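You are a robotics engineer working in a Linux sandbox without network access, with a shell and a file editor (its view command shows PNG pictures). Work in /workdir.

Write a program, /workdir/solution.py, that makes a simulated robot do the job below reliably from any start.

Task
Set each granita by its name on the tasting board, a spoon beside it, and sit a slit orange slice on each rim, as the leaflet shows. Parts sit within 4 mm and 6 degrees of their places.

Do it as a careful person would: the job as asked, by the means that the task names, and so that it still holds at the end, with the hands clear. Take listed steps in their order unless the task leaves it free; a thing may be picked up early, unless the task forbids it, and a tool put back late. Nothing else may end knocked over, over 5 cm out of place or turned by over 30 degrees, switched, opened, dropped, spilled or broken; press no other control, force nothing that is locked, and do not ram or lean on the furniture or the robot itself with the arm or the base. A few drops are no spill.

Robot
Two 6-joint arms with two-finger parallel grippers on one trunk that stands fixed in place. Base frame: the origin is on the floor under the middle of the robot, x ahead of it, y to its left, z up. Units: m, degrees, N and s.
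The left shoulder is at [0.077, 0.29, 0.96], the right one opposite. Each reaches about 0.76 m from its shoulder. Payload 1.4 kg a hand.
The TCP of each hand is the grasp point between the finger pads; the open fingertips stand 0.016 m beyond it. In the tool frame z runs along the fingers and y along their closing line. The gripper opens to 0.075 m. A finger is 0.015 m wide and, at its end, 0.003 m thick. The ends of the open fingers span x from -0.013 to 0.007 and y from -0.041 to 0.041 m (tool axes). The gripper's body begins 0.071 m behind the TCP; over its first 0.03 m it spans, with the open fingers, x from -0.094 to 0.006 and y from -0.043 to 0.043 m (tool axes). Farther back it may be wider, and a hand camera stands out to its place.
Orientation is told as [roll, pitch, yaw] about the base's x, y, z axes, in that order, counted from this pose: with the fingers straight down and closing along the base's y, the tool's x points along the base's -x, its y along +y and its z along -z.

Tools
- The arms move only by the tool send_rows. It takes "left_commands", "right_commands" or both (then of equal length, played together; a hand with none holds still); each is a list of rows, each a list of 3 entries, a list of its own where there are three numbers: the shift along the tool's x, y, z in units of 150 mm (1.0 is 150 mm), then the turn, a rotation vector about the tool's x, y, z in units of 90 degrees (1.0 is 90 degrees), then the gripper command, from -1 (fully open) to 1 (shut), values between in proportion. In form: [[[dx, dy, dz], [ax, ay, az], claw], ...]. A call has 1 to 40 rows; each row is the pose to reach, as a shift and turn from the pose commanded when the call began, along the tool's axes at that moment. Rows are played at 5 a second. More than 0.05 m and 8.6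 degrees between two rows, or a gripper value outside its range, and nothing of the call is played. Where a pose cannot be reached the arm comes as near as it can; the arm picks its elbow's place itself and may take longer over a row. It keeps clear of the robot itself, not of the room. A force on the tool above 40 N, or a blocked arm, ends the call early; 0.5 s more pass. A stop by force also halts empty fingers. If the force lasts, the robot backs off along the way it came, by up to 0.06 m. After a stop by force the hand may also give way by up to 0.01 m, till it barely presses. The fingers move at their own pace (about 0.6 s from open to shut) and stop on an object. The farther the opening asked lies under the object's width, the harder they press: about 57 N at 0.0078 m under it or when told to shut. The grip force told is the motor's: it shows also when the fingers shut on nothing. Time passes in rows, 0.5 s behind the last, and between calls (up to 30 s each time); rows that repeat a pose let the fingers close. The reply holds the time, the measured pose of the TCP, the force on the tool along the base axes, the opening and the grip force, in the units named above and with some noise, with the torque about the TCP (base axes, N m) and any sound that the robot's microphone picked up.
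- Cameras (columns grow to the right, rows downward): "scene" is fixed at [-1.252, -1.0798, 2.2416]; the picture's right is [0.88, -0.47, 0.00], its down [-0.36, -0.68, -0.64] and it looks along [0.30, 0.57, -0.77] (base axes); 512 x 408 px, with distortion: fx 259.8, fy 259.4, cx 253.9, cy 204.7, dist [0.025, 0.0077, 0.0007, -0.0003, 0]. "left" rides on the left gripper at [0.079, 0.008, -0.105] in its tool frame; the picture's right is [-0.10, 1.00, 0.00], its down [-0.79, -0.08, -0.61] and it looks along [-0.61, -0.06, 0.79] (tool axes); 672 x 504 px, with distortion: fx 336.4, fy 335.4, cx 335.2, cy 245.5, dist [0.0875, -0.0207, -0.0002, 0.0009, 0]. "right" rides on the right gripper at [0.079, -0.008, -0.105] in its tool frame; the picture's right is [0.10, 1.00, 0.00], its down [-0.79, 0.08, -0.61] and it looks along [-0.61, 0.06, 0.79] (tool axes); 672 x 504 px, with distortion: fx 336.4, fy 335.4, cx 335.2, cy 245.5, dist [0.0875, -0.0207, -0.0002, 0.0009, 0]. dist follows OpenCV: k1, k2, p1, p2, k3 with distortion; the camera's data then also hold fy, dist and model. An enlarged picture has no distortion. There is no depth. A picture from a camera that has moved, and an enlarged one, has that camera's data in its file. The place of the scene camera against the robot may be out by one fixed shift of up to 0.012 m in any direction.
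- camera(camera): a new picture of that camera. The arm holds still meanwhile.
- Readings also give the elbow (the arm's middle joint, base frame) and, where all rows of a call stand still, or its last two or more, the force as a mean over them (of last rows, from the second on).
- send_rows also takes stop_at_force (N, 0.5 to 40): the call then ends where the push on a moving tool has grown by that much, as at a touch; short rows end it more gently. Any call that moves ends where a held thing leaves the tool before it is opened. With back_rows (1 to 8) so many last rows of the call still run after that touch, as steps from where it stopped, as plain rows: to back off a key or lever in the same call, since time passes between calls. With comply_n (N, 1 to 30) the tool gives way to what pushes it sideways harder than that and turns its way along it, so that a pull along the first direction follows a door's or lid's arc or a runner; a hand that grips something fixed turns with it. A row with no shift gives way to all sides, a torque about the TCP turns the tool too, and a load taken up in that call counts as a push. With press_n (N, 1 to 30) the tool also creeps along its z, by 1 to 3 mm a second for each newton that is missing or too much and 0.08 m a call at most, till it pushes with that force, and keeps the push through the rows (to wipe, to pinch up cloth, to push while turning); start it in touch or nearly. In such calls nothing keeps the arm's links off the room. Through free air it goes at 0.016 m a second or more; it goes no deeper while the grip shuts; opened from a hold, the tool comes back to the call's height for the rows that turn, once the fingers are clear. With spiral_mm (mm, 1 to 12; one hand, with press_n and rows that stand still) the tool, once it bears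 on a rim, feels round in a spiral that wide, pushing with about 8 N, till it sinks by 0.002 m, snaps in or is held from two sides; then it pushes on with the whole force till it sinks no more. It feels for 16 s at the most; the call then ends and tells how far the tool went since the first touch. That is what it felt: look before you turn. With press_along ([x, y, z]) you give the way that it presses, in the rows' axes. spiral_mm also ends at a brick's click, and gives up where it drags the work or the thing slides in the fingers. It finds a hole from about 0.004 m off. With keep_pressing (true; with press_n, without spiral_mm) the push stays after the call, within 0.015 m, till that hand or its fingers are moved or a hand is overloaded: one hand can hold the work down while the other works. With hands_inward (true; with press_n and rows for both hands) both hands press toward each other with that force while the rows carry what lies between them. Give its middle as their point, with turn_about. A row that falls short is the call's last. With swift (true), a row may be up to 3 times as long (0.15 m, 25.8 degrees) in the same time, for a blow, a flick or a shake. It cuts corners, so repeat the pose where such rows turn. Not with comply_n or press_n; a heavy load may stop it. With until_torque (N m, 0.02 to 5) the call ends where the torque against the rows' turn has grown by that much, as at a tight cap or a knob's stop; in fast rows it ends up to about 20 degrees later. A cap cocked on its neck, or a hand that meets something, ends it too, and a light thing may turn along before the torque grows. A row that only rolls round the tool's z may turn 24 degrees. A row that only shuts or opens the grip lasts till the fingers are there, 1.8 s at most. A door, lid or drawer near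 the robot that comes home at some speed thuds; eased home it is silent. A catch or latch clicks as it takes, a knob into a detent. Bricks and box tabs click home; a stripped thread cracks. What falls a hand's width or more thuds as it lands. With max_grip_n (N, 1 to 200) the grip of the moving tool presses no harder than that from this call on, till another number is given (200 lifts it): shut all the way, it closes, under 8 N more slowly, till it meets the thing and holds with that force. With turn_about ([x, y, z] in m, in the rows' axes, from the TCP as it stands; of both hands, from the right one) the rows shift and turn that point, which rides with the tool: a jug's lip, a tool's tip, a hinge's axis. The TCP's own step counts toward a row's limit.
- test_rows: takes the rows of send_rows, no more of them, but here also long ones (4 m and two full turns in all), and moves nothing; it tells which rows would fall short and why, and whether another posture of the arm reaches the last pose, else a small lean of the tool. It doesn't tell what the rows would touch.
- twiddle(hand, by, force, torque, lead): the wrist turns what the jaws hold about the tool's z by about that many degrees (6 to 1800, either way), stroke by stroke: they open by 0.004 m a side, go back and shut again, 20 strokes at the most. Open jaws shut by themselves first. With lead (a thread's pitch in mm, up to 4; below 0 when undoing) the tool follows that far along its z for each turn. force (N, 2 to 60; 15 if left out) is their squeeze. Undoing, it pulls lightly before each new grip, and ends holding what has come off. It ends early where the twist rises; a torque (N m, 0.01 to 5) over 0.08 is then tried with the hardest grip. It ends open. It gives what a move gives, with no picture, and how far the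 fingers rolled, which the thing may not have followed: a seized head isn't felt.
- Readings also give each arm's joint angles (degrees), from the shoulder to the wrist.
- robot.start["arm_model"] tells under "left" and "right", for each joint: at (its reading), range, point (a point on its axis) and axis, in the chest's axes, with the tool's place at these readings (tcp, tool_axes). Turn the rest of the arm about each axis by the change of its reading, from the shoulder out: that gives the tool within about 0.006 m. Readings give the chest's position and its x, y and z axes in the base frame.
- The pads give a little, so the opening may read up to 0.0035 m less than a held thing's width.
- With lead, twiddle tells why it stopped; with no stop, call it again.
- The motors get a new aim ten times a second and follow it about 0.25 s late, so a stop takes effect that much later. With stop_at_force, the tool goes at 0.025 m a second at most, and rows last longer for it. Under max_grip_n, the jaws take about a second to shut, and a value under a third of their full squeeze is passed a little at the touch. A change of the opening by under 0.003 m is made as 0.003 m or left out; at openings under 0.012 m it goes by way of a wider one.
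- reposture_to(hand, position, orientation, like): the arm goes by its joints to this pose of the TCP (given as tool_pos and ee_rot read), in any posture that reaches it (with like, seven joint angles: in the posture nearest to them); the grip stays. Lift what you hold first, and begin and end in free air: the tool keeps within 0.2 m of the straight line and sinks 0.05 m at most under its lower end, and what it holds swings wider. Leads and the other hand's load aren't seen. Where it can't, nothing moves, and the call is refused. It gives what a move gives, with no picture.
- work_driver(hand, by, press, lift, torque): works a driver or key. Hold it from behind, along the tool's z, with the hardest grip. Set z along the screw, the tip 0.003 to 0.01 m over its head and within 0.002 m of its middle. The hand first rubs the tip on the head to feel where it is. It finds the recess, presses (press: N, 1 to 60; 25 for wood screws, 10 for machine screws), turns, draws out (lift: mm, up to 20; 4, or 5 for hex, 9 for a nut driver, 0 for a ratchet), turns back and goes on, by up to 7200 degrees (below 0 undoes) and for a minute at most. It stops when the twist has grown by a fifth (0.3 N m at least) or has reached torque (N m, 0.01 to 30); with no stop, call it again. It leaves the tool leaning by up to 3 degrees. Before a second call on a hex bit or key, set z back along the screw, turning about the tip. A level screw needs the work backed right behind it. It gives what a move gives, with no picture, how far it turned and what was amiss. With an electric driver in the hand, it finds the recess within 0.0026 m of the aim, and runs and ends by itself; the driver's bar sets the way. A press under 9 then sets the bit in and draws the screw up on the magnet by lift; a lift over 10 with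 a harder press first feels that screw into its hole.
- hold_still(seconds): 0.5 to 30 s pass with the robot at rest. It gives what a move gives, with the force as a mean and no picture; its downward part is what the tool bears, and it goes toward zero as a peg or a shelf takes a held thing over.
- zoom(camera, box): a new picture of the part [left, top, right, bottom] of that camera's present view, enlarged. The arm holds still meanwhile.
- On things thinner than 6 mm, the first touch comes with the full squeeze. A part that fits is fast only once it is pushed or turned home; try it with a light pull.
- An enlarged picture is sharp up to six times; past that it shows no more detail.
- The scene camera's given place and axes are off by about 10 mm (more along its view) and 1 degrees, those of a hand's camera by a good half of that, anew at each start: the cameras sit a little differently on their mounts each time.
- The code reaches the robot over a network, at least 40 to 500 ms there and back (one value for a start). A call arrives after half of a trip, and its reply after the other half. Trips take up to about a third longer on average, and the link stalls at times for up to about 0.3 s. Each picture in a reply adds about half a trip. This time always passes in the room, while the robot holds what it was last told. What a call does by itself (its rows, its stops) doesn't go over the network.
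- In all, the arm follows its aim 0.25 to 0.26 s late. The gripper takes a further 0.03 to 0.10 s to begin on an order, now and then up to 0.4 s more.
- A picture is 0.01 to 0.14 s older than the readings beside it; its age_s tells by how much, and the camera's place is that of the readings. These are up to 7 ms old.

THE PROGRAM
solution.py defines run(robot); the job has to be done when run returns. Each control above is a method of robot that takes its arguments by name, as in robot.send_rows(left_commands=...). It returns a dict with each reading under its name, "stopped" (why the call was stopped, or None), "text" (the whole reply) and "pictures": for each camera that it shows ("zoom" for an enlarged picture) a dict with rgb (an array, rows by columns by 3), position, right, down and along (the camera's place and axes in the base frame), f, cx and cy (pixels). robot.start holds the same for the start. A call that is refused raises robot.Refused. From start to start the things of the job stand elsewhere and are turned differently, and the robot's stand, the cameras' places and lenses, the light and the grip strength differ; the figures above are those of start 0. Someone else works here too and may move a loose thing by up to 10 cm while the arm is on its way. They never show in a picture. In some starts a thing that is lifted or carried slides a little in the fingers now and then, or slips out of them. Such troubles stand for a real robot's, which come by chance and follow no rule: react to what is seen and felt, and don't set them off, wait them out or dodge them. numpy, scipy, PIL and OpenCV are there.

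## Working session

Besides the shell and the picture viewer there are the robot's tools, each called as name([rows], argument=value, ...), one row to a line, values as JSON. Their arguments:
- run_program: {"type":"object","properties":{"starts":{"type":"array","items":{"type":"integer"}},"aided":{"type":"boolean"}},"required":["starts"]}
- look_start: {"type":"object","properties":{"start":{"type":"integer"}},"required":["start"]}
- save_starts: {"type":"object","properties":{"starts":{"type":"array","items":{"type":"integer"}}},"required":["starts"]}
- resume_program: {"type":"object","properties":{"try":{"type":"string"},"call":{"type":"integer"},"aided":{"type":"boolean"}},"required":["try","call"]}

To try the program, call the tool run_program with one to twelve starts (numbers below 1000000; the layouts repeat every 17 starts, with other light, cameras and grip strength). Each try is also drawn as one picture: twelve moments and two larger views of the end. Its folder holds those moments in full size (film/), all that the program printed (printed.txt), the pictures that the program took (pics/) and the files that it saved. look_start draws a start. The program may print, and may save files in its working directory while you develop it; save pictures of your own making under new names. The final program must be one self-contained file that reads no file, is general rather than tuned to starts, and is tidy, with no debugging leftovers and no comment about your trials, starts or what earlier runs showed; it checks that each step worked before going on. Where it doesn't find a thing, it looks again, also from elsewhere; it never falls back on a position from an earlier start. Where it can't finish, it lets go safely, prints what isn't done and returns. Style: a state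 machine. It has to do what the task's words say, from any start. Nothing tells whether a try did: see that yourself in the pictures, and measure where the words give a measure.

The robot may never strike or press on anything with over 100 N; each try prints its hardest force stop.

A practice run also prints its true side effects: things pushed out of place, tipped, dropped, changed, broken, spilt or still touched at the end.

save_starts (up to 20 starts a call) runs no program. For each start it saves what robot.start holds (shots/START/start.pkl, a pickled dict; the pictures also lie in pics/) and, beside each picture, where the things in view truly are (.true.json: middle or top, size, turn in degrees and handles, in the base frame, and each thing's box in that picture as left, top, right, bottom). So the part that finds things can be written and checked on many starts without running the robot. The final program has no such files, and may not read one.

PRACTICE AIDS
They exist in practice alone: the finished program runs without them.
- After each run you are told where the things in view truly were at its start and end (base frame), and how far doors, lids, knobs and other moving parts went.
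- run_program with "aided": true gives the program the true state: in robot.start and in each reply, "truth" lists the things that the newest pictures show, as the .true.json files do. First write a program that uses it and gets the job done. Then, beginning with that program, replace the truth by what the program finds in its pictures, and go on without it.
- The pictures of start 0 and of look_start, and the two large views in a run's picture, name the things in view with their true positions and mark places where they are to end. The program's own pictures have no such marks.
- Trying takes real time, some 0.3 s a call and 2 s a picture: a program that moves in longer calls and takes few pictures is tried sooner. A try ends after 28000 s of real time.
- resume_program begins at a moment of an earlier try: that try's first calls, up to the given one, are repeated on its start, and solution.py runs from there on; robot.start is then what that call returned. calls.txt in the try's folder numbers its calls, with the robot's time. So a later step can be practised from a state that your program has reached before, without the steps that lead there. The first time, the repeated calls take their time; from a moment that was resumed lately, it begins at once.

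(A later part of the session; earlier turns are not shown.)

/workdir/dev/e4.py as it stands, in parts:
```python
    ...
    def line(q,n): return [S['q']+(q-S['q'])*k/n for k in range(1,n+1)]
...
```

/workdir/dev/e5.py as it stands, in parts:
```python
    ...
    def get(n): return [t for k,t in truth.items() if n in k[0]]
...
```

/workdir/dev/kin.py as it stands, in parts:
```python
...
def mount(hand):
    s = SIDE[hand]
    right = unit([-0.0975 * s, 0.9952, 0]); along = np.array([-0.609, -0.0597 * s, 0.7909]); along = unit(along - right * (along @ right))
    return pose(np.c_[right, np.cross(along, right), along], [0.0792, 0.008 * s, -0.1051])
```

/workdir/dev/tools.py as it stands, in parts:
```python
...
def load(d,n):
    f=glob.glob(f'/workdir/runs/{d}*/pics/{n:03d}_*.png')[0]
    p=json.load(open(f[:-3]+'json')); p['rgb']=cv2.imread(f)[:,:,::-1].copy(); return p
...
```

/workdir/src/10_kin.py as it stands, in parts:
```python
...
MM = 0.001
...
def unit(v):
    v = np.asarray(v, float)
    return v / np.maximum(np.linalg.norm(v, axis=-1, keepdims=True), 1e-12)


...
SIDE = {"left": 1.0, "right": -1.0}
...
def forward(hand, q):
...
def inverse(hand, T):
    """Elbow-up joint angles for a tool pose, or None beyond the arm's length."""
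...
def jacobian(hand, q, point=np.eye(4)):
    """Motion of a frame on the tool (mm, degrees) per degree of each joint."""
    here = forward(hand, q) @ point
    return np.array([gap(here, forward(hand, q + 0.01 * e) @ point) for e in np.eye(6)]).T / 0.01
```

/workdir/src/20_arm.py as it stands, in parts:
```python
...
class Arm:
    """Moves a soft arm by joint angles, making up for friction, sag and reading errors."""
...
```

run_program(starts=[1,2,3,5,6,7,9,10,11,12,14,15], aided=true)

```text
start 1: the program ran to its end; ended at 194 s after 128 calls; force stops 0; side effects: none; picture: runs/008_start1/film.png
truly, at the start (base frame, m): tasting board middle [0.469, -0.211, 0.759], turned -134.0 degrees; tasting spoon middle [0.296, -0.07, 0.756], turned 121.0 degrees; passion fruit granita middle [0.101, -0.496, 0.803], turned 172.0 degrees; slit orange slice middle [0.456, 0.036, 0.781], turned 32.0 degrees; tasting spoon middle [0.283, -0.15, 0.768], turned 136.0 degrees; raspberry granita middle [0.732, 0.011, 0.803], turned 74.0 degrees; slit orange slice middle [0.426, 0.016, 0.781], turned 32.0 degrees; tasting spoon middle [0.255, -0.179, 0.768], turned 136.0 degrees; slit orange slice middle [0.395, -0.003, 0.781], turned 32.0 degrees; tasting spoon middle [0.227, -0.208, 0.768], turned 136.0 degrees; coffee granita middle [0.67, 0.134, 0.803], turned 120.0 degrees; slit orange slice middle [0.365, -0.022, 0.781], turned 32.0 degrees; spoon rest middle [0.269, -0.165, 0.757], turned -134.0 degrees; garnish rail middle [0.412, 0.008, 0.767], turned -148.0 degrees; leaflet middle [0.605, -0.38, 0.883], turned -136.0 degrees
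truly, at the end (base frame, m): tasting board middle [0.469, -0.211, 0.759], turned -134.0 degrees; tasting spoon middle [0.296, -0.07, 0.756], turned 121.0 degrees; passion fruit granita middle [0.101, -0.496, 0.803], turned 172.0 degrees; slit orange slice middle [0.456, 0.036, 0.781], turned 32.0 degrees; tasting spoon middle [0.283, -0.15, 0.768], turned 136.0 degrees; raspberry granita middle [0.732, 0.011, 0.803], turned 74.0 degrees; slit orange slice middle [0.426, 0.016, 0.781], turned 32.0 degrees; tasting spoon middle [0.255, -0.179, 0.768], turned 136.0 degrees; mint granita middle [0.353, -0.558, 0.803], turned -172.0 degrees; slit orange slice middle [0.395, -0.003, 0.781], turned 32.0 degrees; tasting spoon middle [0.227, -0.208, 0.768], turned 136.0 degrees; coffee granita middle [0.67, 0.134, 0.803], turned 120.0 degrees; slit orange slice middle [0.365, -0.022, 0.781], turned 32.0 degrees; leaflet middle [0.605, -0.38, 0.883], turned -136.0 degrees; spoon rest middle [0.269, -0.165, 0.757], turned -134.0 degrees

start 2: the program ran to its end; ended at 179 s after 132 calls; force stops 0; side effects: none; picture: runs/008_start2/film.png
truly, at the start (base frame, m): tasting board middle [0.629, -0.065, 0.759], turned -89.0 degrees; tasting spoon middle [0.436, -0.143, 0.76], turned -150.0 degrees; passion fruit granita middle [0.441, -0.434, 0.803], turned -144.0 degrees; slit orange slice middle [0.51, 0.158, 0.781], turned 87.0 degrees; tasting spoon middle [0.465, -0.203, 0.768], turned 179.0 degrees; raspberry granita middle [0.708, 0.282, 0.803], turned -126.0 degrees; slit orange slice middle [0.508, 0.122, 0.781], turned 87.0 degrees; tasting spoon middle [0.464, -0.243, 0.768], turned 179.0 degrees; mint granita middle [0.672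, -0.492, 0.803], turned -120.0 degrees; slit orange slice middle [0.507, 0.086, 0.781], turned 87.0 degrees; tasting spoon middle [0.463, -0.283, 0.768], turned 179.0 degrees; coffee granita middle [0.515, 0.349, 0.803], turned 162.0 degrees; slit orange slice middle [0.505, 0.05, 0.781], turned 87.0 degrees; garnish rail middle [0.508, 0.106, 0.767], turned -93.0 degrees; spoon rest middle [0.464, -0.223, 0.757], turned -91.0 degrees; orange slice middle [0.47, -0.733, 0.767], turned -90.0 degrees
truly, at the end (base frame, m): tasting board middle [0.629, -0.065, 0.759], turned -89.0 degrees; tasting spoon middle [0.436, -0.143, 0.76], turned -150.0 degrees; passion fruit granita middle [0.441, -0.434, 0.803], turned -144.0 degrees; slit orange slice middle [0.51, 0.158, 0.781], turned 87.0 degrees; tasting spoon middle [0.465, -0.203, 0.768], turned 179.0 degrees; raspberry granita middle [0.708, 0.282, 0.803], turned -126.0 degrees; slit orange slice middle [0.508, 0.122, 0.781], turned 87.0 degrees; tasting spoon middle [0.464, -0.243, 0.768], turned 179.0 degrees; mint granita middle [0.672, -0.492, 0.803], turned -120.0 degrees; slit orange slice middle [0.507, 0.086, 0.781], turned 87.0 degrees; tasting spoon middle [0.463, -0.283, 0.768], turned 179.0 degrees; slit orange slice middle [0.505, 0.05, 0.781], turned 87.0 degrees; label middle [0.531, 0.575, 0.826], turned -90.0 degrees; spoon rest middle [0.464, -0.223, 0.757], turned -91.0 degrees; label feeder middle [0.557, 0.575, 0.787], turned -90.0 degrees
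truly, parts that move: gift box right inner wall turns from 90 (shut) to 0 (open) degrees: -0 at the start, -0 to -0 on the way, -0 at the end

start 3: the program ran to its end; ended at 252 s after 173 calls; force stops 0; side effects: none; picture: runs/008_start3/film.png
truly, at the start (base frame, m): tasting board middle [0.688, -0.113, 0.759], turned -87.0 degrees; tasting spoon middle [0.509, -0.145, 0.768], turned -170.0 degrees; passion fruit granita middle [0.485, -0.463, 0.803], turned -99.0 degrees; slit orange slice middle [0.486, 0.036, 0.781], turned 86.0 degrees; tasting spoon middle [0.515, -0.185, 0.768], turned -170.0 degrees; raspberry granita middle [0.656, 0.213, 0.803], turned -109.0 degrees; tasting spoon middle [0.522, -0.224, 0.768], turned -170.0 degrees; mint granita middle [0.712, -0.479, 0.803], turned -134.0 degrees; slit orange slice middle [0.482, -0.036, 0.781], turned 86.0 degrees; tasting spoon middle [0.559, -0.388, 0.754], turned -93.0 degrees; coffee granita middle [0.53, 0.223, 0.803], turned 63.0 degrees; slit orange slice middle [0.48, -0.072, 0.781], turned 86.0 degrees; garnish rail middle [0.483, -0.016, 0.767], turned -94.0 degrees; spoon rest middle [0.518, -0.204, 0.757], turned -80.0 degrees
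truly, at the end (base frame, m): tasting board middle [0.688, -0.113, 0.759], turned -87.0 degrees; tasting spoon middle [0.509, -0.145, 0.768], turned -170.0 degrees; passion fruit granita middle [0.485, -0.463, 0.803], turned -99.0 degrees; slit orange slice middle [0.486, 0.036, 0.781], turned 86.0 degrees; tasting spoon middle [0.515, -0.185, 0.768], turned -170.0 degrees; raspberry granita middle [0.656, 0.213, 0.803], turned -109.0 degrees; slit orange slice middle [0.484, 0.0, 0.781], turned 86.0 degrees; tasting spoon middle [0.522, -0.224, 0.768], turned -170.0 degrees; mint granita middle [0.712, -0.479, 0.803], turned -134.0 degrees; slit orange slice middle [0.482, -0.036, 0.781], turned 86.0 degrees; tasting spoon middle [0.559, -0.388, 0.754], turned -93.0 degrees; coffee granita middle [0.53, 0.223, 0.803], turned 63.0 degrees; slit orange slice middle [0.48, -0.072, 0.781], turned 86.0 degrees; label middle [0.58, 0.525, 0.826], turned -90.0 degrees; label feeder middle [0.607, 0.525, 0.787], turned -90.0 degrees; spoon rest middle [0.518, -0.204, 0.757], turned -80.0 degrees
truly, parts that move: gift box right inner wall turns from 90 (shut) to 0 (open) degrees: -0 at the start, -0 to -0 on the way, -0 at the end

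start 5: the program ran to its end; ended at 173 s after 113 calls; force stops 0; side effects: none; picture: runs/008_start5/film.png
truly, at the start (base frame, m): tasting board middle [0.643, -0.163, 0.759], turned -89.0 degrees; tasting spoon middle [0.454, -0.211, 0.768], turned -170.0 degrees; passion fruit granita middle [0.455, -0.469, 0.803], turned -58.0 degrees; slit orange slice middle [0.47, 0.013, 0.781], turned 106.0 degrees; tasting spoon middle [0.461, -0.251, 0.768], turned -170.0 degrees; raspberry granita middle [0.741, 0.226, 0.803], turned -13.0 degrees; slit orange slice middle [0.48, -0.022, 0.781], turned 106.0 degrees; tasting spoon middle [0.468, -0.29, 0.768], turned -170.0 degrees; mint granita middle [0.57, -0.481, 0.803], turned 166.0 degrees; slit orange slice middle [0.49, -0.056, 0.781], turned 106.0 degrees; tasting spoon middle [0.477, -0.348, 0.76], turned 162.0 degrees; coffee granita middle [0.6, 0.226, 0.803], turned -147.0 degrees; spoon rest middle [0.464, -0.27, 0.757], turned -80.0 degrees; garnish rail middle [0.485, -0.037, 0.767], turned -74.0 degrees
truly, at the end (base frame, m): tasting board middle [0.643, -0.163, 0.759], turned -89.0 degrees; tasting spoon middle [0.454, -0.211, 0.768], turned -170.0 degrees; passion fruit granita middle [0.455, -0.469, 0.803], turned -58.0 degrees; slit orange slice middle [0.47, 0.013, 0.781], turned 106.0 degrees; tasting spoon middle [0.461, -0.251, 0.768], turned -170.0 degrees; raspberry granita middle [0.741, 0.226, 0.803], turned -13.0 degrees; slit orange slice middle [0.48, -0.022, 0.781], turned 106.0 degrees; tasting spoon middle [0.468, -0.29, 0.768], turned -170.0 degrees; mint granita middle [0.57, -0.481, 0.803], turned 166.0 degrees; slit orange slice middle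 [0.49, -0.056, 0.781], turned 106.0 degrees; tasting spoon middle [0.477, -0.348, 0.76], turned 162.0 degrees; coffee granita middle [0.6, 0.226, 0.803], turned -147.0 degrees; slit orange slice middle [0.5, -0.091, 0.781], turned 106.0 degrees; label middle [0.531, 0.525, 0.826], turned -90.0 degrees; spoon rest middle [0.464, -0.27, 0.757], turned -80.0 degrees; label feeder middle [0.557, 0.525, 0.787], turned -90.0 degrees
truly, parts that move: gift box right inner wall turns from 90 (shut) to 0 (open) degrees: -0 at the start, -0 to -0 on the way, -0 at the end; gift box right wall top turns from 90 (shut) to 0 (open) degrees: -0 at the start, -0 to -0 on the way, -0 at the end

start 6: the program ran to its end; ended at 180 s after 136 calls; force stops 0; side effects: none; picture: runs/008_start6/film.png
truly, at the start (base frame, m): tasting board middle [0.643, -0.071, 0.759], turned -89.0 degrees; tasting spoon middle [0.47, -0.101, 0.768], turned 176.0 degrees; passion fruit granita middle [0.456, -0.367, 0.803], turned -124.0 degrees; slit orange slice middle [0.52, 0.079, 0.781], turned 69.0 degrees; tasting spoon middle [0.467, -0.141, 0.768], turned 176.0 degrees; raspberry granita middle [0.686, 0.345, 0.803], turned 79.0 degrees; slit orange slice middle [0.507, 0.046, 0.781], turned 69.0 degrees; tasting spoon middle [0.465, -0.181, 0.768], turned 176.0 degrees; mint granita middle [0.575, -0.405, 0.803], turned -87.0 degrees; slit orange slice middle [0.495, 0.012, 0.781], turned 69.0 degrees; tasting spoon middle [0.426, -0.229, 0.762], turned -172.0 degrees; coffee granita middle [0.472, 0.264, 0.803], turned 19.0 degrees; slit orange slice middle [0.482, -0.021, 0.781], turned 69.0 degrees; garnish rail middle [0.502, 0.03, 0.767],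 turned -111.0 degrees; spoon rest middle [0.466, -0.161, 0.757], turned -94.0 degrees; orange slice middle [0.47, -0.733, 0.767], turned -90.0 degrees
truly, at the end (base frame, m): tasting board middle [0.643, -0.071, 0.759], turned -89.0 degrees; tasting spoon middle [0.47, -0.101, 0.768], turned 176.0 degrees; passion fruit granita middle [0.456, -0.367, 0.803], turned -124.0 degrees; slit orange slice middle [0.52, 0.079, 0.781], turned 69.0 degrees; tasting spoon middle [0.467, -0.141, 0.768], turned 176.0 degrees; raspberry granita middle [0.686, 0.345, 0.803], turned 79.0 degrees; slit orange slice middle [0.507, 0.046, 0.781], turned 69.0 degrees; tasting spoon middle [0.465, -0.181, 0.768], turned 176.0 degrees; mint granita middle [0.575, -0.405, 0.803], turned -87.0 degrees; slit orange slice middle [0.495, 0.012, 0.781], turned 69.0 degrees; tasting spoon middle [0.426, -0.229, 0.762], turned -172.0 degrees; coffee granita middle [0.472, 0.264, 0.803], turned 19.0 degrees; slit orange slice middle [0.482, -0.021, 0.781], turned 69.0 degrees; label middle [0.531, 0.575, 0.826], turned -90.0 degrees; label feeder middle [0.557, 0.575, 0.787], turned -90.0 degrees; spoon rest middle [0.466, -0.161, 0.757], turned -94.0 degrees
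truly, parts that move: gift box right inner wall turns from 90 (shut) to 0 (open) degrees: -0 at the start, -0 to -0 on the way, -0 at the end

start 7: the program ran to its end; ended at 250 s after 164 calls; force stops 0; side effects: none; picture: runs/008_start7/film.png
truly, at the start (base frame, m): tasting board middle [0.645, -0.056, 0.759], turned -90.0 degrees; tasting spoon middle [0.487, -0.043, 0.754], turned 174.0 degrees; passion fruit granita middle [0.523, -0.365, 0.803], turned -101.0 degrees; slit orange slice middle [0.446, 0.134, 0.781], turned 115.0 degrees; tasting spoon middle [0.475, -0.159, 0.768], turned 164.0 degrees; raspberry granita middle [0.759, 0.31, 0.803], turned 14.0 degrees; slit orange slice middle [0.462, 0.101, 0.781], turned 115.0 degrees; tasting spoon middle [0.464, -0.197, 0.768], turned 164.0 degrees; mint granita middle [0.767, -0.402, 0.803], turned -146.0 degrees; slit orange slice middle [0.477, 0.069, 0.781], turned 115.0 degrees; tasting spoon middle [0.453, -0.236, 0.768], turned 164.0 degrees; coffee granita middle [0.589, 0.284, 0.803], turned 133.0 degrees; slit orange slice middle [0.492, 0.036, 0.781], turned 115.0 degrees; spoon rest middle [0.469, -0.178, 0.757], turned -106.0 degrees; garnish rail middle [0.468, 0.087, 0.767], turned -65.0 degrees
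truly, at the end (base frame, m): tasting board middle [0.645, -0.056, 0.759], turned -90.0 degrees; tasting spoon middle [0.487, -0.043, 0.754], turned 174.0 degrees; passion fruit granita middle [0.523, -0.365, 0.803], turned -101.0 degrees; slit orange slice middle [0.446, 0.134, 0.781], turned 115.0 degrees; tasting spoon middle [0.475, -0.159, 0.768], turned 164.0 degrees; raspberry granita middle [0.759, 0.31, 0.803], turned 14.0 degrees; slit orange slice middle [0.462, 0.101, 0.781], turned 115.0 degrees; tasting spoon middle [0.464, -0.197, 0.768], turned 164.0 degrees; mint granita middle [0.767, -0.402, 0.803], turned -146.0 degrees; slit orange slice middle [0.477, 0.069, 0.781], turned 115.0 degrees; tasting spoon middle [0.453, -0.236, 0.768], turned 164.0 degrees; coffee granita middle [0.589, 0.284, 0.803], turned 133.0 degrees; slit orange slice middle [0.492, 0.036, 0.781], turned 115.0 degrees; label feeder middle [0.557, 0.575, 0.787], turned -90.0 degrees; spoon rest middle [0.469, -0.178, 0.757], turned -106.0 degrees
truly, parts that move: gift box right inner wall turns from 90 (shut) to 0 (open) degrees: -0 at the start, -0 to -0 on the way, -0 at the end

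start 9: the program ran to its end; ended at 212 s after 150 calls; force stops 0; side effects: none; picture: runs/008_start9/film.png
truly, at the start (base frame, m): tasting board middle [0.638, -0.062, 0.759], turned -88.0 degrees; tasting spoon middle [0.437, -0.11, 0.763], turned 30.0 degrees; passion fruit granita middle [0.512, -0.439, 0.803], turned 17.0 degrees; slit orange slice middle [0.484, 0.074, 0.781], turned 91.0 degrees; tasting spoon middle [0.456, -0.168, 0.768], turned -174.0 degrees; raspberry granita middle [0.72, 0.285, 0.803], turned -81.0 degrees; slit orange slice middle [0.484, 0.038, 0.781], turned 91.0 degrees; tasting spoon middle [0.46, -0.208, 0.768], turned -174.0 degrees; mint granita middle [0.748, -0.406, 0.803], turned 40.0 degrees; slit orange slice middle [0.485, 0.002, 0.781], turned 91.0 degrees; tasting spoon middle [0.465, -0.248, 0.768], turned -174.0 degrees; coffee granita middle [0.512, 0.283, 0.803], turned -133.0 degrees; slit orange slice middle [0.485, -0.034, 0.781], turned 91.0 degrees; garnish rail middle [0.484, 0.021, 0.767], turned -89.0 degrees; orange slice middle [0.47, -0.732, 0.767], turned -90.0 degrees; spoon rest middle [0.458, -0.188, 0.757], turned -84.0 degrees
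truly, at the end (base frame, m): tasting board middle [0.638, -0.062, 0.759], turned -88.0 degrees; tasting spoon middle [0.437, -0.11, 0.763], turned 30.0 degrees; passion fruit granita middle [0.512, -0.439, 0.803], turned 17.0 degrees; slit orange slice middle [0.484, 0.074, 0.781], turned 91.0 degrees; tasting spoon middle [0.456, -0.168, 0.768], turned -174.0 degrees; raspberry granita middle [0.72, 0.285, 0.803], turned -81.0 degrees; slit orange slice middle [0.484, 0.038, 0.781], turned 91.0 degrees; tasting spoon middle [0.46, -0.208, 0.768], turned -174.0 degrees; mint granita middle [0.748, -0.406, 0.803], turned 40.0 degrees; slit orange slice middle [0.485, 0.002, 0.781], turned 91.0 degrees; tasting spoon middle [0.465, -0.248, 0.768], turned -174.0 degrees; coffee granita middle [0.512, 0.283, 0.803], turned -133.0 degrees; slit orange slice middle [0.485, -0.034, 0.781], turned 91.0 degrees; label middle [0.53, 0.575, 0.826], turned -90.0 degrees; label feeder middle [0.557, 0.575, 0.787], turned -90.0 degrees; spoon rest middle [0.458, -0.188, 0.757], turned -84.0 degrees
truly, parts that move: gift box right inner wall turns from 90 (shut) to 0 (open) degrees: -0 at the start, -0 to -0 on the way, -0 at the end

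start 10: the program crashed; ended at 123 s after 87 calls; force stops 1, the hardest at 40 N; side effects: none; picture: runs/008_start10/film.png
truly, at the start (base frame, m): tasting board middle [0.692, 0.011, 0.759], turned -90.0 degrees; tasting spoon middle [0.507, -0.056, 0.758], turned 128.0 degrees; passion fruit granita middle [0.502, -0.44, 0.803], turned 50.0 degrees; slit orange slice middle [0.531, 0.145, 0.781], turned 66.0 degrees; tasting spoon middle [0.512, -0.125, 0.768], turned 171.0 degrees; raspberry granita middle [0.7, 0.361, 0.803], turned -96.0 degrees; slit orange slice middle [0.517, 0.112, 0.781], turned 66.0 degrees; tasting spoon middle [0.505, -0.164, 0.768], turned 171.0 degrees; mint granita middle [0.733, -0.311, 0.803], turned -7.0 degrees; tasting spoon middle [0.499, -0.204, 0.768], turned 171.0 degrees; coffee granita middle [0.6, 0.367, 0.803], turned 3.0 degrees; slit orange slice middle [0.488, 0.046, 0.781], turned 66.0 degrees; garnish rail middle [0.51, 0.097, 0.767], turned -114.0 degrees; orange slice middle [0.52, -0.683, 0.767], turned -90.0 degrees; spoon rest middle [0.508, -0.145, 0.757], turned -99.0 degrees; orange slice middle [0.52, -0.747, 0.767], turned -50.0 degrees
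truly, at the end (base frame, m): tasting board middle [0.692, 0.011, 0.759], turned -90.0 degrees; tasting spoon middle [0.507, -0.056, 0.758], turned 128.0 degrees; passion fruit granita middle [0.502, -0.44, 0.803], turned 50.0 degrees; slit orange slice middle [0.531, 0.145, 0.781], turned 66.0 degrees; tasting spoon middle [0.512, -0.125, 0.768], turned 171.0 degrees; raspberry granita middle [0.7, 0.361, 0.803], turned -96.0 degrees; slit orange slice middle [0.517, 0.112, 0.781], turned 66.0 degrees; tasting spoon middle [0.505, -0.164, 0.768], turned 171.0 degrees; mint granita middle [0.733, -0.311, 0.803], turned -7.0 degrees; slit orange slice middle [0.503, 0.079, 0.781], turned 66.0 degrees; tasting spoon middle [0.499, -0.204, 0.768], turned 171.0 degrees; coffee granita middle [0.6, 0.367, 0.803], turned 3.0 degrees; slit orange slice middle [0.488, 0.046, 0.781], turned 66.0 degrees; spoon rest middle [0.508, -0.145, 0.757], turned -99.0 degrees; orange slice middle [0.52, -0.683, 0.767], turned -90.0 degrees; leaflet middle [0.891, -0.022, 0.883], turned -90.0 degrees
truly, parts that move: gift box right inner wall turns from 90 (shut) to 0 (open) degrees: -0 at the start, -0 to -0 on the way, -0 at the end
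Traceback (most recent call last):
  File "solution.py", line 370, in run
    if go(t['centre'],.3,e,az): pic(a,'wide'); pic(a,t['name'],t['centre'],.14)
       ~~^^^^^^^^^^^^^^^^^^^^^
  File "solution.py", line 359, in go
    log.append((h,a.swing(q),a.way.copy())); return True
                  ~~~~~~~^^^
  File "solution.py", line 283, in swing
    return self.sweep(np.linspace(self.joints(), q, 12), speed)
           ~~~~~~~~~~^^^^^^^^^^^^^^^^^^^^^^^^^^^^^^^^^^^^^^^^^^
  File "solution.py", line 278, in sweep
    return self.follow(np.array([np.interp(at, along, j) for j in np.array(knots).T]).T)
           ~~~~~~~~~~~^^^^^^^^^^^^^^^^^^^^^^^^^^^^^^^^^^^^^^^^^^^^^^^^^^^^^^^^^^^^^^^^^^
  File "solution.py", line 250, in follow
    self.play(np.where(idle, slack, aims + aims[-1:] * rest))
    ~~~~~~~~~^^^^^^^^^^^^^^^^^^^^^^^^^^^^^^^^^^^^^^^^^^^^^^^^
  File "solution.py", line 235, in play
    self.finish(self.robot.send_rows(**{self.hand + "_commands": rows}), aim)
    ~~~~~~~~~~~^^^^^^^^^^^^^^^^^^^^^^^^^^^^^^^^^^^^^^^^^^^^^^^^^^^^^^^^^^^^^^
  File "solution.py", line 213, in finish
    raise Setback(f"the {self.hand} arm was stopped: {reply['stopped']}")
<run_path>.Setback: the right arm was stopped: stopped in row 2 (right hand): the force on the tool passed its limit at 40 N (the readings are from after the stop); the commanded pose is now the measured one

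start 11: the program ran to its end; ended at 219 s after 147 calls; force stops 0; side effects: none; picture: runs/008_start11/film.png
truly, at the start (base frame, m): tasting board middle [0.687, -0.001, 0.759], turned -90.0 degrees; tasting spoon middle [0.504, -0.12, 0.759], turned -14.0 degrees; passion fruit granita middle [0.489, -0.38, 0.803], turned -21.0 degrees; slit orange slice middle [0.505, 0.137, 0.781], turned 108.0 degrees; tasting spoon middle [0.53, -0.188, 0.768], turned 178.0 degrees; raspberry granita middle [0.787, 0.331, 0.803], turned 171.0 degrees; tasting spoon middle [0.529, -0.228, 0.768], turned 178.0 degrees; mint granita middle [0.706, -0.335, 0.803], turned 152.0 degrees; coffee granita middle [0.609, 0.308, 0.803], turned -87.0 degrees; garnish rail middle [0.521, 0.087, 0.767], turned -72.0 degrees; spoon rest middle [0.529, -0.208, 0.757], turned -92.0 degrees; orange slice middle [0.52, -0.747, 0.767], turned -50.0 degrees
truly, at the end (base frame, m): tasting board middle [0.687, -0.001, 0.759], turned -90.0 degrees; tasting spoon middle [0.504, -0.12, 0.759], turned -14.0 degrees; passion fruit granita middle [0.489, -0.38, 0.803], turned -21.0 degrees; slit orange slice middle [0.505, 0.137, 0.781], turned 108.0 degrees; tasting spoon middle [0.53, -0.188, 0.768], turned 178.0 degrees; raspberry granita middle [0.787, 0.331, 0.803], turned 171.0 degrees; slit orange slice middle [0.516, 0.103, 0.781], turned 108.0 degrees; tasting spoon middle [0.529, -0.228, 0.768], turned 178.0 degrees; mint granita middle [0.706, -0.335, 0.803], turned 152.0 degrees; slit orange slice middle [0.527, 0.068, 0.781], turned 108.0 degrees; tasting spoon middle [0.527, -0.268, 0.768], turned 178.0 degrees; coffee granita middle [0.609,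 0.308, 0.803], turned -87.0 degrees; slit orange slice middle [0.538, 0.034, 0.781], turned 108.0 degrees; label middle [0.58, 0.625, 0.826], turned -90.0 degrees; spoon rest middle [0.529, -0.208, 0.757], turned -92.0 degrees; orange slice middle [0.52, -0.682, 0.767], turned -90.0 degrees
truly, parts that move: gift box right inner wall turns from 90 (shut) to 0 (open) degrees: -0 at the start, -0 to -0 on the way, -0 at the end

start 12: the program ran to its end; ended at 226 s after 160 calls; force stops 0; side effects: none; picture: runs/008_start12/film.png
truly, at the start (base frame, m): tasting board middle [0.63, -0.07, 0.759], turned -90.0 degrees; tasting spoon middle [0.447, -0.11, 0.768], turned 179.0 degrees; passion fruit granita middle [0.492, -0.421, 0.803], turned -140.0 degrees; slit orange slice middle [0.464, 0.061, 0.781], turned 88.0 degrees; tasting spoon middle [0.447, -0.15, 0.768], turned 179.0 degrees; raspberry granita middle [0.647, 0.232, 0.803], turned 2.0 degrees; slit orange slice middle [0.462, 0.025, 0.781], turned 88.0 degrees; tasting spoon middle [0.446, -0.19, 0.768], turned 179.0 degrees; mint granita middle [0.666, -0.392, 0.803], turned -5.0 degrees; slit orange slice middle [0.461, -0.011, 0.781], turned 88.0 degrees; tasting spoon middle [0.471, -0.323, 0.754], turned 5.0 degrees; coffee granita middle [0.481, 0.228, 0.803], turned -92.0 degrees; slit orange slice middle [0.459, -0.047, 0.781], turned 88.0 degrees; garnish rail middle [0.461, 0.009, 0.767], turned -92.0 degrees; orange slice middle [0.47, -0.732, 0.767], turned -90.0 degrees; spoon rest middle [0.446, -0.17, 0.757], turned -91.0 degrees
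truly, at the end (base frame, m): tasting board middle [0.63, -0.07, 0.759], turned -90.0 degrees; tasting spoon middle [0.447, -0.11, 0.768], turned 179.0 degrees; passion fruit granita middle [0.492, -0.421, 0.803], turned -140.0 degrees; slit orange slice middle [0.464, 0.061, 0.781], turned 88.0 degrees; tasting spoon middle [0.447, -0.15, 0.768], turned 179.0 degrees; raspberry granita middle [0.647, 0.232, 0.803], turned 2.0 degrees; slit orange slice middle [0.462, 0.025, 0.781], turned 88.0 degrees; tasting spoon middle [0.446, -0.19, 0.768], turned 179.0 degrees; mint granita middle [0.666, -0.392, 0.803], turned -5.0 degrees; slit orange slice middle [0.461, -0.011, 0.781], turned 88.0 degrees; tasting spoon middle [0.471, -0.323, 0.754], turned 5.0 degrees; coffee granita middle [0.481, 0.228, 0.803], turned -92.0 degrees; slit orange slice middle [0.459, -0.047, 0.781], turned 88.0 degrees; label middle [0.53, 0.575, 0.826], turned -90.0 degrees; label feeder middle [0.557, 0.575, 0.787], turned -90.0 degrees; spoon rest middle [0.446, -0.17, 0.757], turned -91.0 degrees
truly, parts that move: gift box right inner wall turns from 90 (shut) to 0 (open) degrees: -0 at the start, -0 to -0 on the way, -0 at the end

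start 14: the program ran to its end; ended at 195 s after 134 calls; force stops 0; side effects: none; picture: runs/008_start14/film.png
truly, at the start (base frame, m): tasting board middle [0.64, -0.145, 0.759], turned -87.0 degrees; tasting spoon middle [0.454, -0.121, 0.768], turned -178.0 degrees; passion fruit granita middle [0.477, -0.418, 0.803], turned -81.0 degrees; slit orange slice middle [0.508, 0.056, 0.781], turned 83.0 degrees; tasting spoon middle [0.455, -0.161, 0.768], turned -178.0 degrees; raspberry granita middle [0.689, 0.309, 0.803], turned -9.0 degrees; slit orange slice middle [0.503, 0.02, 0.781], turned 83.0 degrees; tasting spoon middle [0.457, -0.201, 0.768], turned -178.0 degrees; mint granita middle [0.756, -0.535, 0.803], turned -167.0 degrees; slit orange slice middle [0.499, -0.016, 0.781], turned 83.0 degrees; tasting spoon middle [0.459, -0.241, 0.768], turned -178.0 degrees; coffee granita middle [0.491, 0.21, 0.803], turned 98.0 degrees; slit orange slice middle [0.494, -0.051, 0.781], turned 83.0 degrees; spoon rest middle [0.456, -0.181, 0.757], turned -88.0 degrees; garnish rail middle [0.501, 0.004, 0.767], turned -97.0 degrees
truly, at the end (base frame, m): tasting board middle [0.64, -0.145, 0.759], turned -87.0 degrees; tasting spoon middle [0.454, -0.121, 0.768], turned -178.0 degrees; passion fruit granita middle [0.477, -0.418, 0.803], turned -81.0 degrees; slit orange slice middle [0.508, 0.056, 0.781], turned 83.0 degrees; tasting spoon middle [0.455, -0.161, 0.768], turned -178.0 degrees; raspberry granita middle [0.689, 0.309, 0.803], turned -9.0 degrees; slit orange slice middle [0.503, 0.02, 0.781], turned 83.0 degrees; tasting spoon middle [0.457, -0.201, 0.768], turned -178.0 degrees; mint granita middle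 [0.756, -0.535, 0.803], turned -167.0 degrees; slit orange slice middle [0.499, -0.016, 0.781], turned 83.0 degrees; tasting spoon middle [0.459, -0.241, 0.768], turned -178.0 degrees; coffee granita middle [0.491, 0.21, 0.803], turned 98.0 degrees; slit orange slice middle [0.494, -0.051, 0.781], turned 83.0 degrees; label middle [0.531, 0.525, 0.826], turned -90.0 degrees; label feeder middle [0.557, 0.525, 0.787], turned -90.0 degrees; spoon rest middle [0.456, -0.181, 0.757], turned -88.0 degrees
truly, parts that move: gift box right inner wall turns from 90 (shut) to 0 (open) degrees: -0 at the start, -0 to -0 on the way, -0 at the end; gift box right wall top turns from 90 (shut) to 0 (open) degrees: -0 at the start, -0 to -0 on the way, -0 at the end

start 15: the program ran to its end; ended at 201 s after 136 calls; force stops 0; side effects: none; picture: runs/008_start15/film.png
truly, at the start (base frame, m): tasting board middle [0.69, -0.01, 0.759], turned -91.0 degrees; tasting spoon middle [0.532, -0.111, 0.768], turned 172.0 degrees; passion fruit granita middle [0.512, -0.345, 0.803], turned -80.0 degrees; slit orange slice middle [0.537, 0.158, 0.781], turned 85.0 degrees; tasting spoon middle [0.527, -0.151, 0.768], turned 172.0 degrees; raspberry granita middle [0.611, 0.367, 0.803], turned -114.0 degrees; slit orange slice middle [0.533, 0.122, 0.781], turned 85.0 degrees; tasting spoon middle [0.521, -0.191, 0.768], turned 172.0 degrees; mint granita middle [0.761, -0.354, 0.803], turned 37.0 degrees; slit orange slice middle [0.53, 0.087, 0.781], turned 85.0 degrees; tasting spoon middle [0.516, -0.23, 0.768], turned 172.0 degrees; coffee granita middle [0.473, 0.255, 0.803], turned -39.0 degrees; slit orange slice middle [0.526, 0.051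, 0.781], turned 85.0 degrees; orange slice middle [0.52, -0.683, 0.767], turned -90.0 degrees; spoon rest middle [0.524, -0.171, 0.757], turned -98.0 degrees; label feeder middle [0.607, 0.625, 0.787], turned -90.0 degrees
truly, at the end (base frame, m): tasting board middle [0.69, -0.01, 0.759], turned -91.0 degrees; tasting spoon middle [0.532, -0.111, 0.768], turned 172.0 degrees; passion fruit granita middle [0.512, -0.345, 0.803], turned -80.0 degrees; slit orange slice middle [0.537, 0.158, 0.781], turned 85.0 degrees; tasting spoon middle [0.527, -0.151, 0.768], turned 172.0 degrees; raspberry granita middle [0.611, 0.367, 0.803], turned -114.0 degrees; slit orange slice middle [0.533, 0.122, 0.781], turned 85.0 degrees; tasting spoon middle [0.521, -0.191, 0.768], turned 172.0 degrees; mint granita middle [0.761, -0.354, 0.803], turned 37.0 degrees; slit orange slice middle [0.53, 0.087, 0.781], turned 85.0 degrees; tasting spoon middle [0.516, -0.23, 0.768], turned 172.0 degrees; coffee granita middle [0.473, 0.255, 0.803], turned -39.0 degrees; slit orange slice middle [0.526, 0.051, 0.781], turned 85.0 degrees; spoon rest middle [0.524, -0.171, 0.757], turned -98.0 degrees
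```

```bash
cd /workdir
cat > dev/lib.py <<'E'
import glob,pickle,json,sys,time
for _f in sorted(glob.glob('/workdir/src/*.py')): exec(compile(open(_f).read(),_f,'exec'))
np.set_printoptions(precision=2,suppress=True,linewidth=170)
STARTS=[1,2,3,5,6,7,9,10,11,12,14,15]
def data(st): return pickle.load(open(f'/workdir/runs/008_start{st}/log.pkl','rb'))
def grid(ims,cols,name='m.png',sc=1):
    ims=[cv2.resize(i,None,fx=sc,fy=sc,interpolation=cv2.INTER_AREA if sc<1 else cv2.INTER_CUBIC) for i in ims]
    H=max(i.shape[0] for i in ims);W=max(i.shape[1] for i in ims)
    ims=[np.pad(i if i.ndim==3 else np.dstack([i]*3),((0,H-i.shape[0]),(0,W-i.shape[1]),(0,0))) for i in ims]
    while len(ims)%cols: ims.append(ims[0]*0)
    cv2.imwrite('/workdir/'+name,np.vstack([np.hstack(ims[i:i+cols]) for i in range(0,len(ims),cols)])[:,:,::-1])
E
cat > t.py <<'E'
exec(open('dev/lib.py').read())
for st in STARTS:
    o,t,l,_=data(st)
    S=[x for x in l if x[0]=='settle']
    if st==10: print(o[-1]['tag'],forward('right',o[-1]['read'])[:3,3],o[-1]['read'])
    print(st,[x[2] for x in S],[round(np.abs(x[1][:3]).max(),1) for x in S],*[np.median([x[1]*x[2] for x in l if x[0]==h],axis=0) for h in SIDE], np.std([d['read']-d['before'] for d in o],axis=0))
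o=data(3)[0]
print([x for x in data(3)[2] if x[0]=='settle'][2:4])
g=lambda im:(255*(im/255.)**.6).astype(np.uint8)
grid([g(d['p']['rgb']) for t in('finger','fingerz') for d in o if d['tag']==t and d['hand']=='right'],3,sc=.9)
E
python3 t.py | sed 's/np.float64//g'
```

```text
1 [3, 2, 3, 1, 13, 1] [(4.4), (2.3), (1.8), (1.1), (1.1), (2.1)] [-0.11  0.06 -0.49  0.02  0.04  0.16] [-0.16 -0.7   0.01 -0.07 -0.13  0.26] [0.05 0.05 0.08 0.04 0.03 0.06]
2 [2, 12, 4, 4, 5, 3] [(6.9), (5.4), (3.0), (1.7), (2.4), (2.8)] [-0.07  0.24 -0.29  0.04 -0.32  0.15] [ 0.19 -0.17 -0.06 -0.2  -0.08 -0.11] [0.04 0.04 0.07 0.04 0.03 0.05]
3 [13, 8, 13, 13, 13, 13] [(3.2), (3.4), (4.2), (3.0), (2.6), (0.9)] [-0.08  0.12 -0.48 -0.39 -0.01  0.02] [-0.09  0.14 -0.18 -0.23 -0.48  0.17] [0.04 0.05 0.09 0.04 0.03 0.07]
5 [1, 1, 2, 2, 2, 2] [(2.0), (1.9), (3.6), (3.0), (3.6), (1.7)] [ 0.1   0.05 -0.4  -0.22 -0.22 -0.01] [-0.03  0.03 -0.03 -0.08  0.06 -0.07] [0.04 0.04 0.07 0.05 0.05 0.08]
6 [4, 1, 3, 13, 13, 1] [(2.5), (1.1), (1.3), (1.0), (1.6), (0.8)] [-0.03  0.3  -0.18 -0.06 -0.22  0.03] [-0.03  0.02 -0.05 -0.03 -0.15  0.15] [0.02 0.03 0.06 0.04 0.03 0.04]
7 [11, 13, 13, 13, 7, 6] [(3.2), (3.9), (2.5), (2.5), (1.6), (0.9)] [ 0.19  0.27 -0.07 -0.39 -0.07  0.09] [ 0.07  0.04 -0.16  0.   -0.35  0.09] [0.04 0.04 0.06 0.04 0.04 0.07]
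9 [13, 7, 9, 8, 6, 4] [(3.4), (3.2), (3.1), (1.0), (1.8), (0.9)] [-0.01  0.26 -0.35 -0.07 -0.23  0.24] [ 0.01 -0.01 -0.26  0.13 -0.28  0.2 ] [0.04 0.04 0.08 0.04 0.04 0.06]
glass [ 0.65 -0.31  0.93] [ 3.53 62.44 25.5  67.24 -1.49 73.01]
10 [] [] [ 0.13  0.39  0.06 -0.12 -0.36  0.16] [-0.05  0.06 -0.17 -0.13 -0.05  0.01] [0.05 0.06 0.1  0.05 0.03 0.05]
11 [5, 13, 8, 1, 3, 13] [(4.8), (1.6), (3.1), (0.5), (2.7), (3.9)] [-0.03  0.03 -0.59 -0.1  -0.36  0.26] [-0.03  0.44 -0.08 -0.11 -0.27  0.22] [0.04 0.05 0.06 0.06 0.04 0.09]
12 [7, 7, 13, 7, 13, 13] [(3.2), (1.9), (2.9), (2.7), (2.5), (2.2)] [ 0.16  0.04 -0.05 -0.01 -0.07  0.21] [ 0.19  0.08 -0.05 -0.23 -0.33  0.12] [0.05 0.06 0.09 0.06 0.04 0.06]
14 [6, 5, 8, 6, 2, 2] [(4.5), (3.0), (5.7), (2.4), (2.4), (0.8)] [ 0.05 -0.09 -0.21 -0.24 -0.17 -0.01] [ 0.06  0.09 -0.01 -0.07 -0.09  0.28] [0.04 0.06 0.11 0.07 0.03 0.07]
15 [11, 1, 3, 8, 8, 1] [(2.3), (0.6), (1.4), (1.8), (1.5), (2.1)] [ 0.03 -0.06  0.01  0.11 -0.15 -0.09] [-0.08  0.35  0.26 -0.1  -0.02  0.03] [0.03 0.05 0.07 0.05 0.05 0.06]
[('settle', array([-4.24,  0.08, -3.97,  0.49,  0.76,  0.53]), 13, array([ 0.12,  1.55, -0.18,  0.89, -0.16,  0.79]), array([ 0.  , -0.27, -0.27,  0.02,  0.15, -0.09])), ('settle', array([ 1.77, -3.  , -0.13, -0.39, -0.36,  0.07]), 13, array([ 0.11, -1.01,  0.74,  0.06, -0.38, -0.34]), array([ 0.  , -0.38, -0.27, -0.16, -0.13,  0.12]))]
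```

View /workdir/m.png

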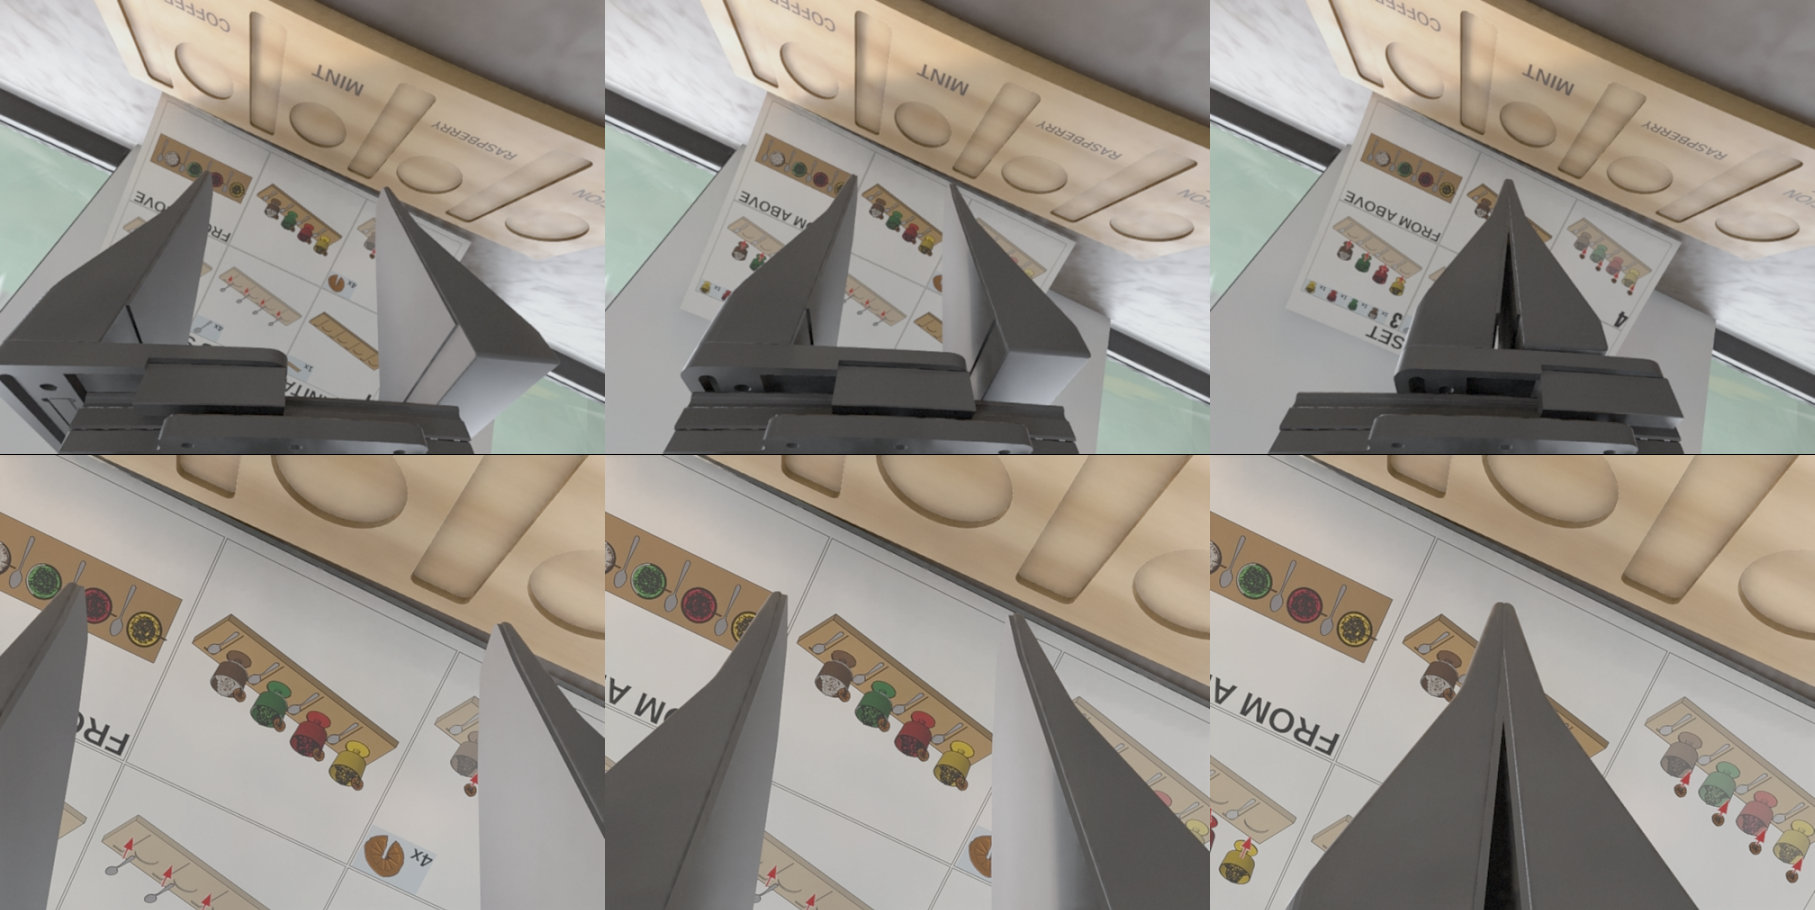

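```bash
cd /workdir; cat > t.py <<'E'
exec(open('dev/lib.py').read())
rows=[]
def jq(r,h):
    s,a=SIDE[h],r[h+'_joint angles'];return np.array([-s*a[0],a[1],a[3],a[4],s*(a[5]-90),s*a[6]])
def Jm(h,q):
    J=jacobian(h,q);J[:3]*=MM*180/np.pi;return J
D=pickle.load(open('runs/007_start0/log.pkl','rb'))
E=np.array([e['qc']-e['q'] for e in D]);Tq=np.array([Jm('right',e['q']).T@np.r_[e['r']['right_contact_force'],e['r']['right_torque']] for e in D])
for j in range(6): print(j+1,np.polyfit(np.radians(E[:,j]),Tq[:,j],1),np.corrcoef(E[:,j],Tq[:,j])[0,1].round(3))
for st in (0,7,14):
  for d in pickle.load(open(f'runs/005_start{st}/log.pkl','rb')):
    h=d['hand'];q=jq(d['r'],h);e=inverse(h,d['cmd'])-q;F=np.r_[d['r'][h+'_mean force'],d['r'][h+'_torque']]
    if q[2]<37: print(st,q[2],e,'F',F[:3],'tau',Jm(h,q).T@F)
E
python3 t.py
```

```text
1 [-38.31   0.07] -0.586
2 [-7.97  0.48] -0.266
3 [-95.38  -0.47] -0.857
4 [-13.5    0.32] -0.246
5 [-4.87  0.01] -0.485
6 [-4.15  0.01] -0.721
0 36.7 [-0.04  0.51 -0.98  1.45  1.07  0.86] F [-4.03  3.16 -1.83] tau [ 0.22  1.14  1.45  1.21 -0.01 -0.19]
0 34.0 [-0.05  1.46 -1.28  1.41  1.48  0.89] F [-7.51  7.81 -4.5 ] tau [ 0.41  1.99  2.91  2.75 -0.   -0.42]
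0 36.6 [ 0.28  1.13 -0.43 -0.38 -1.33 -0.72] F [-7.35 -2.51 -1.55] tau [0.04 1.2  1.98 1.94 0.04 0.4 ]
0 34.3 [ 0.38  1.29 -1.39  1.11  1.11  0.78] F [-9.58 -0.16 -3.94] tau [-0.03  1.61  2.48  2.38 -0.16 -0.17]
0 32.5 [-0.21  1.88 -1.88  1.45 -1.08  0.79] F [-9.67 -4.15 -4.39] tau [-0.71  1.44  2.44  2.48  0.18 -0.53]
7 35.7 [-0.09  1.52 -1.16  1.02  1.05  0.94] F [-8.52  8.04 -4.59] tau [ 0.64  1.94  3.05  2.92  0.   -0.16]
```

```bash
cd /workdir; cat > src/30_view.py <<'E'


# ---------------------------------------------------------------- pictures

def sample(image, uv):
    """Bilinear values of an image at pixel positions of any array shape."""
    flat = np.asarray(uv, np.float32).reshape(-1, 2)
    padded = np.zeros((len(flat) // 1000 + 1) * 2000, np.float32).reshape(-1, 2)
    padded[:len(flat)] = flat
    values = cv2.remap(image, padded.reshape(-1, 1000, 2), None, cv2.INTER_LINEAR,
                       borderMode=cv2.BORDER_REPLICATE)
    return values.reshape((-1,) + image.shape[2:])[:len(flat)].reshape(uv.shape[:-1] + image.shape[2:])


def lens(picture, rays):
    """Pixels of points given in the camera's frame; far outside the picture if out of sight."""
    depth = np.maximum(rays[..., 2], 1e-4)
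    x, y = rays[..., 0] / depth, rays[..., 1] / depth
    if "dist" in picture:
        k1, k2, p1, p2, k3 = picture["dist"]
        r2 = np.minimum(x * x + y * y, 2.0)
        x, y = np.clip(x, -3, 3), np.clip(y, -3, 3)
        k = 1 + r2 * (k1 + r2 * (k2 + r2 * k3))
        x, y = (x * k + 2 * p1 * x * y + p2 * (r2 + 2 * x * x),
                y * k + p1 * (r2 + 2 * y * y) + 2 * p2 * x * y)
    return np.clip(np.stack([picture["cx"] + picture["f"] * x,
                             picture["cy"] + picture.get("fy", picture["f"]) * y], -1), -9e3, 9e3)
E
cat > t.py <<'E'
exec(open('dev/lib.py').read())
class R: pass
res=[];ims=[]
for st,h in ((3,'right'),(3,'left'),(12,'right'),(7,'left')):
    o,_,_,s0=data(st);R.start=s0;a=Arm(R,h);F=[d for d in o if d['tag']=='finger' and d['hand']==h]
    print([d['width'] for d in F])
    al=np.array([-.61,0,.79]);al=unit(al);V=np.c_[[0,1,0],np.cross(al,[0,1,0]),al];f=800
    u,v=np.meshgrid(np.arange(-800,800),np.arange(-200,520));rays=np.stack([u/f,v/f,u*0+1],-1)@V.T
    I=[sample(d['p']['rgb'],lens(d['p'],rays@a.mount[:3,:3])) for d in F]
    if len(ims)<1: ims.append(np.dstack([(255*(i[...,1]/255.)**.5).astype(np.uint8) for i in I]))
im=ims[0].copy()
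for x in range(0,1600,100): cv2.line(im,(x,0),(x,8),(0,0,0))
grid([im],1)
E
python3 t.py
```

```text
[0.0749, 0.0402, 0.0]
[0.0749, 0.0402, 0.0]
[0.0751, 0.04, 0.0]
[0.075, 0.04, 0.0]
```

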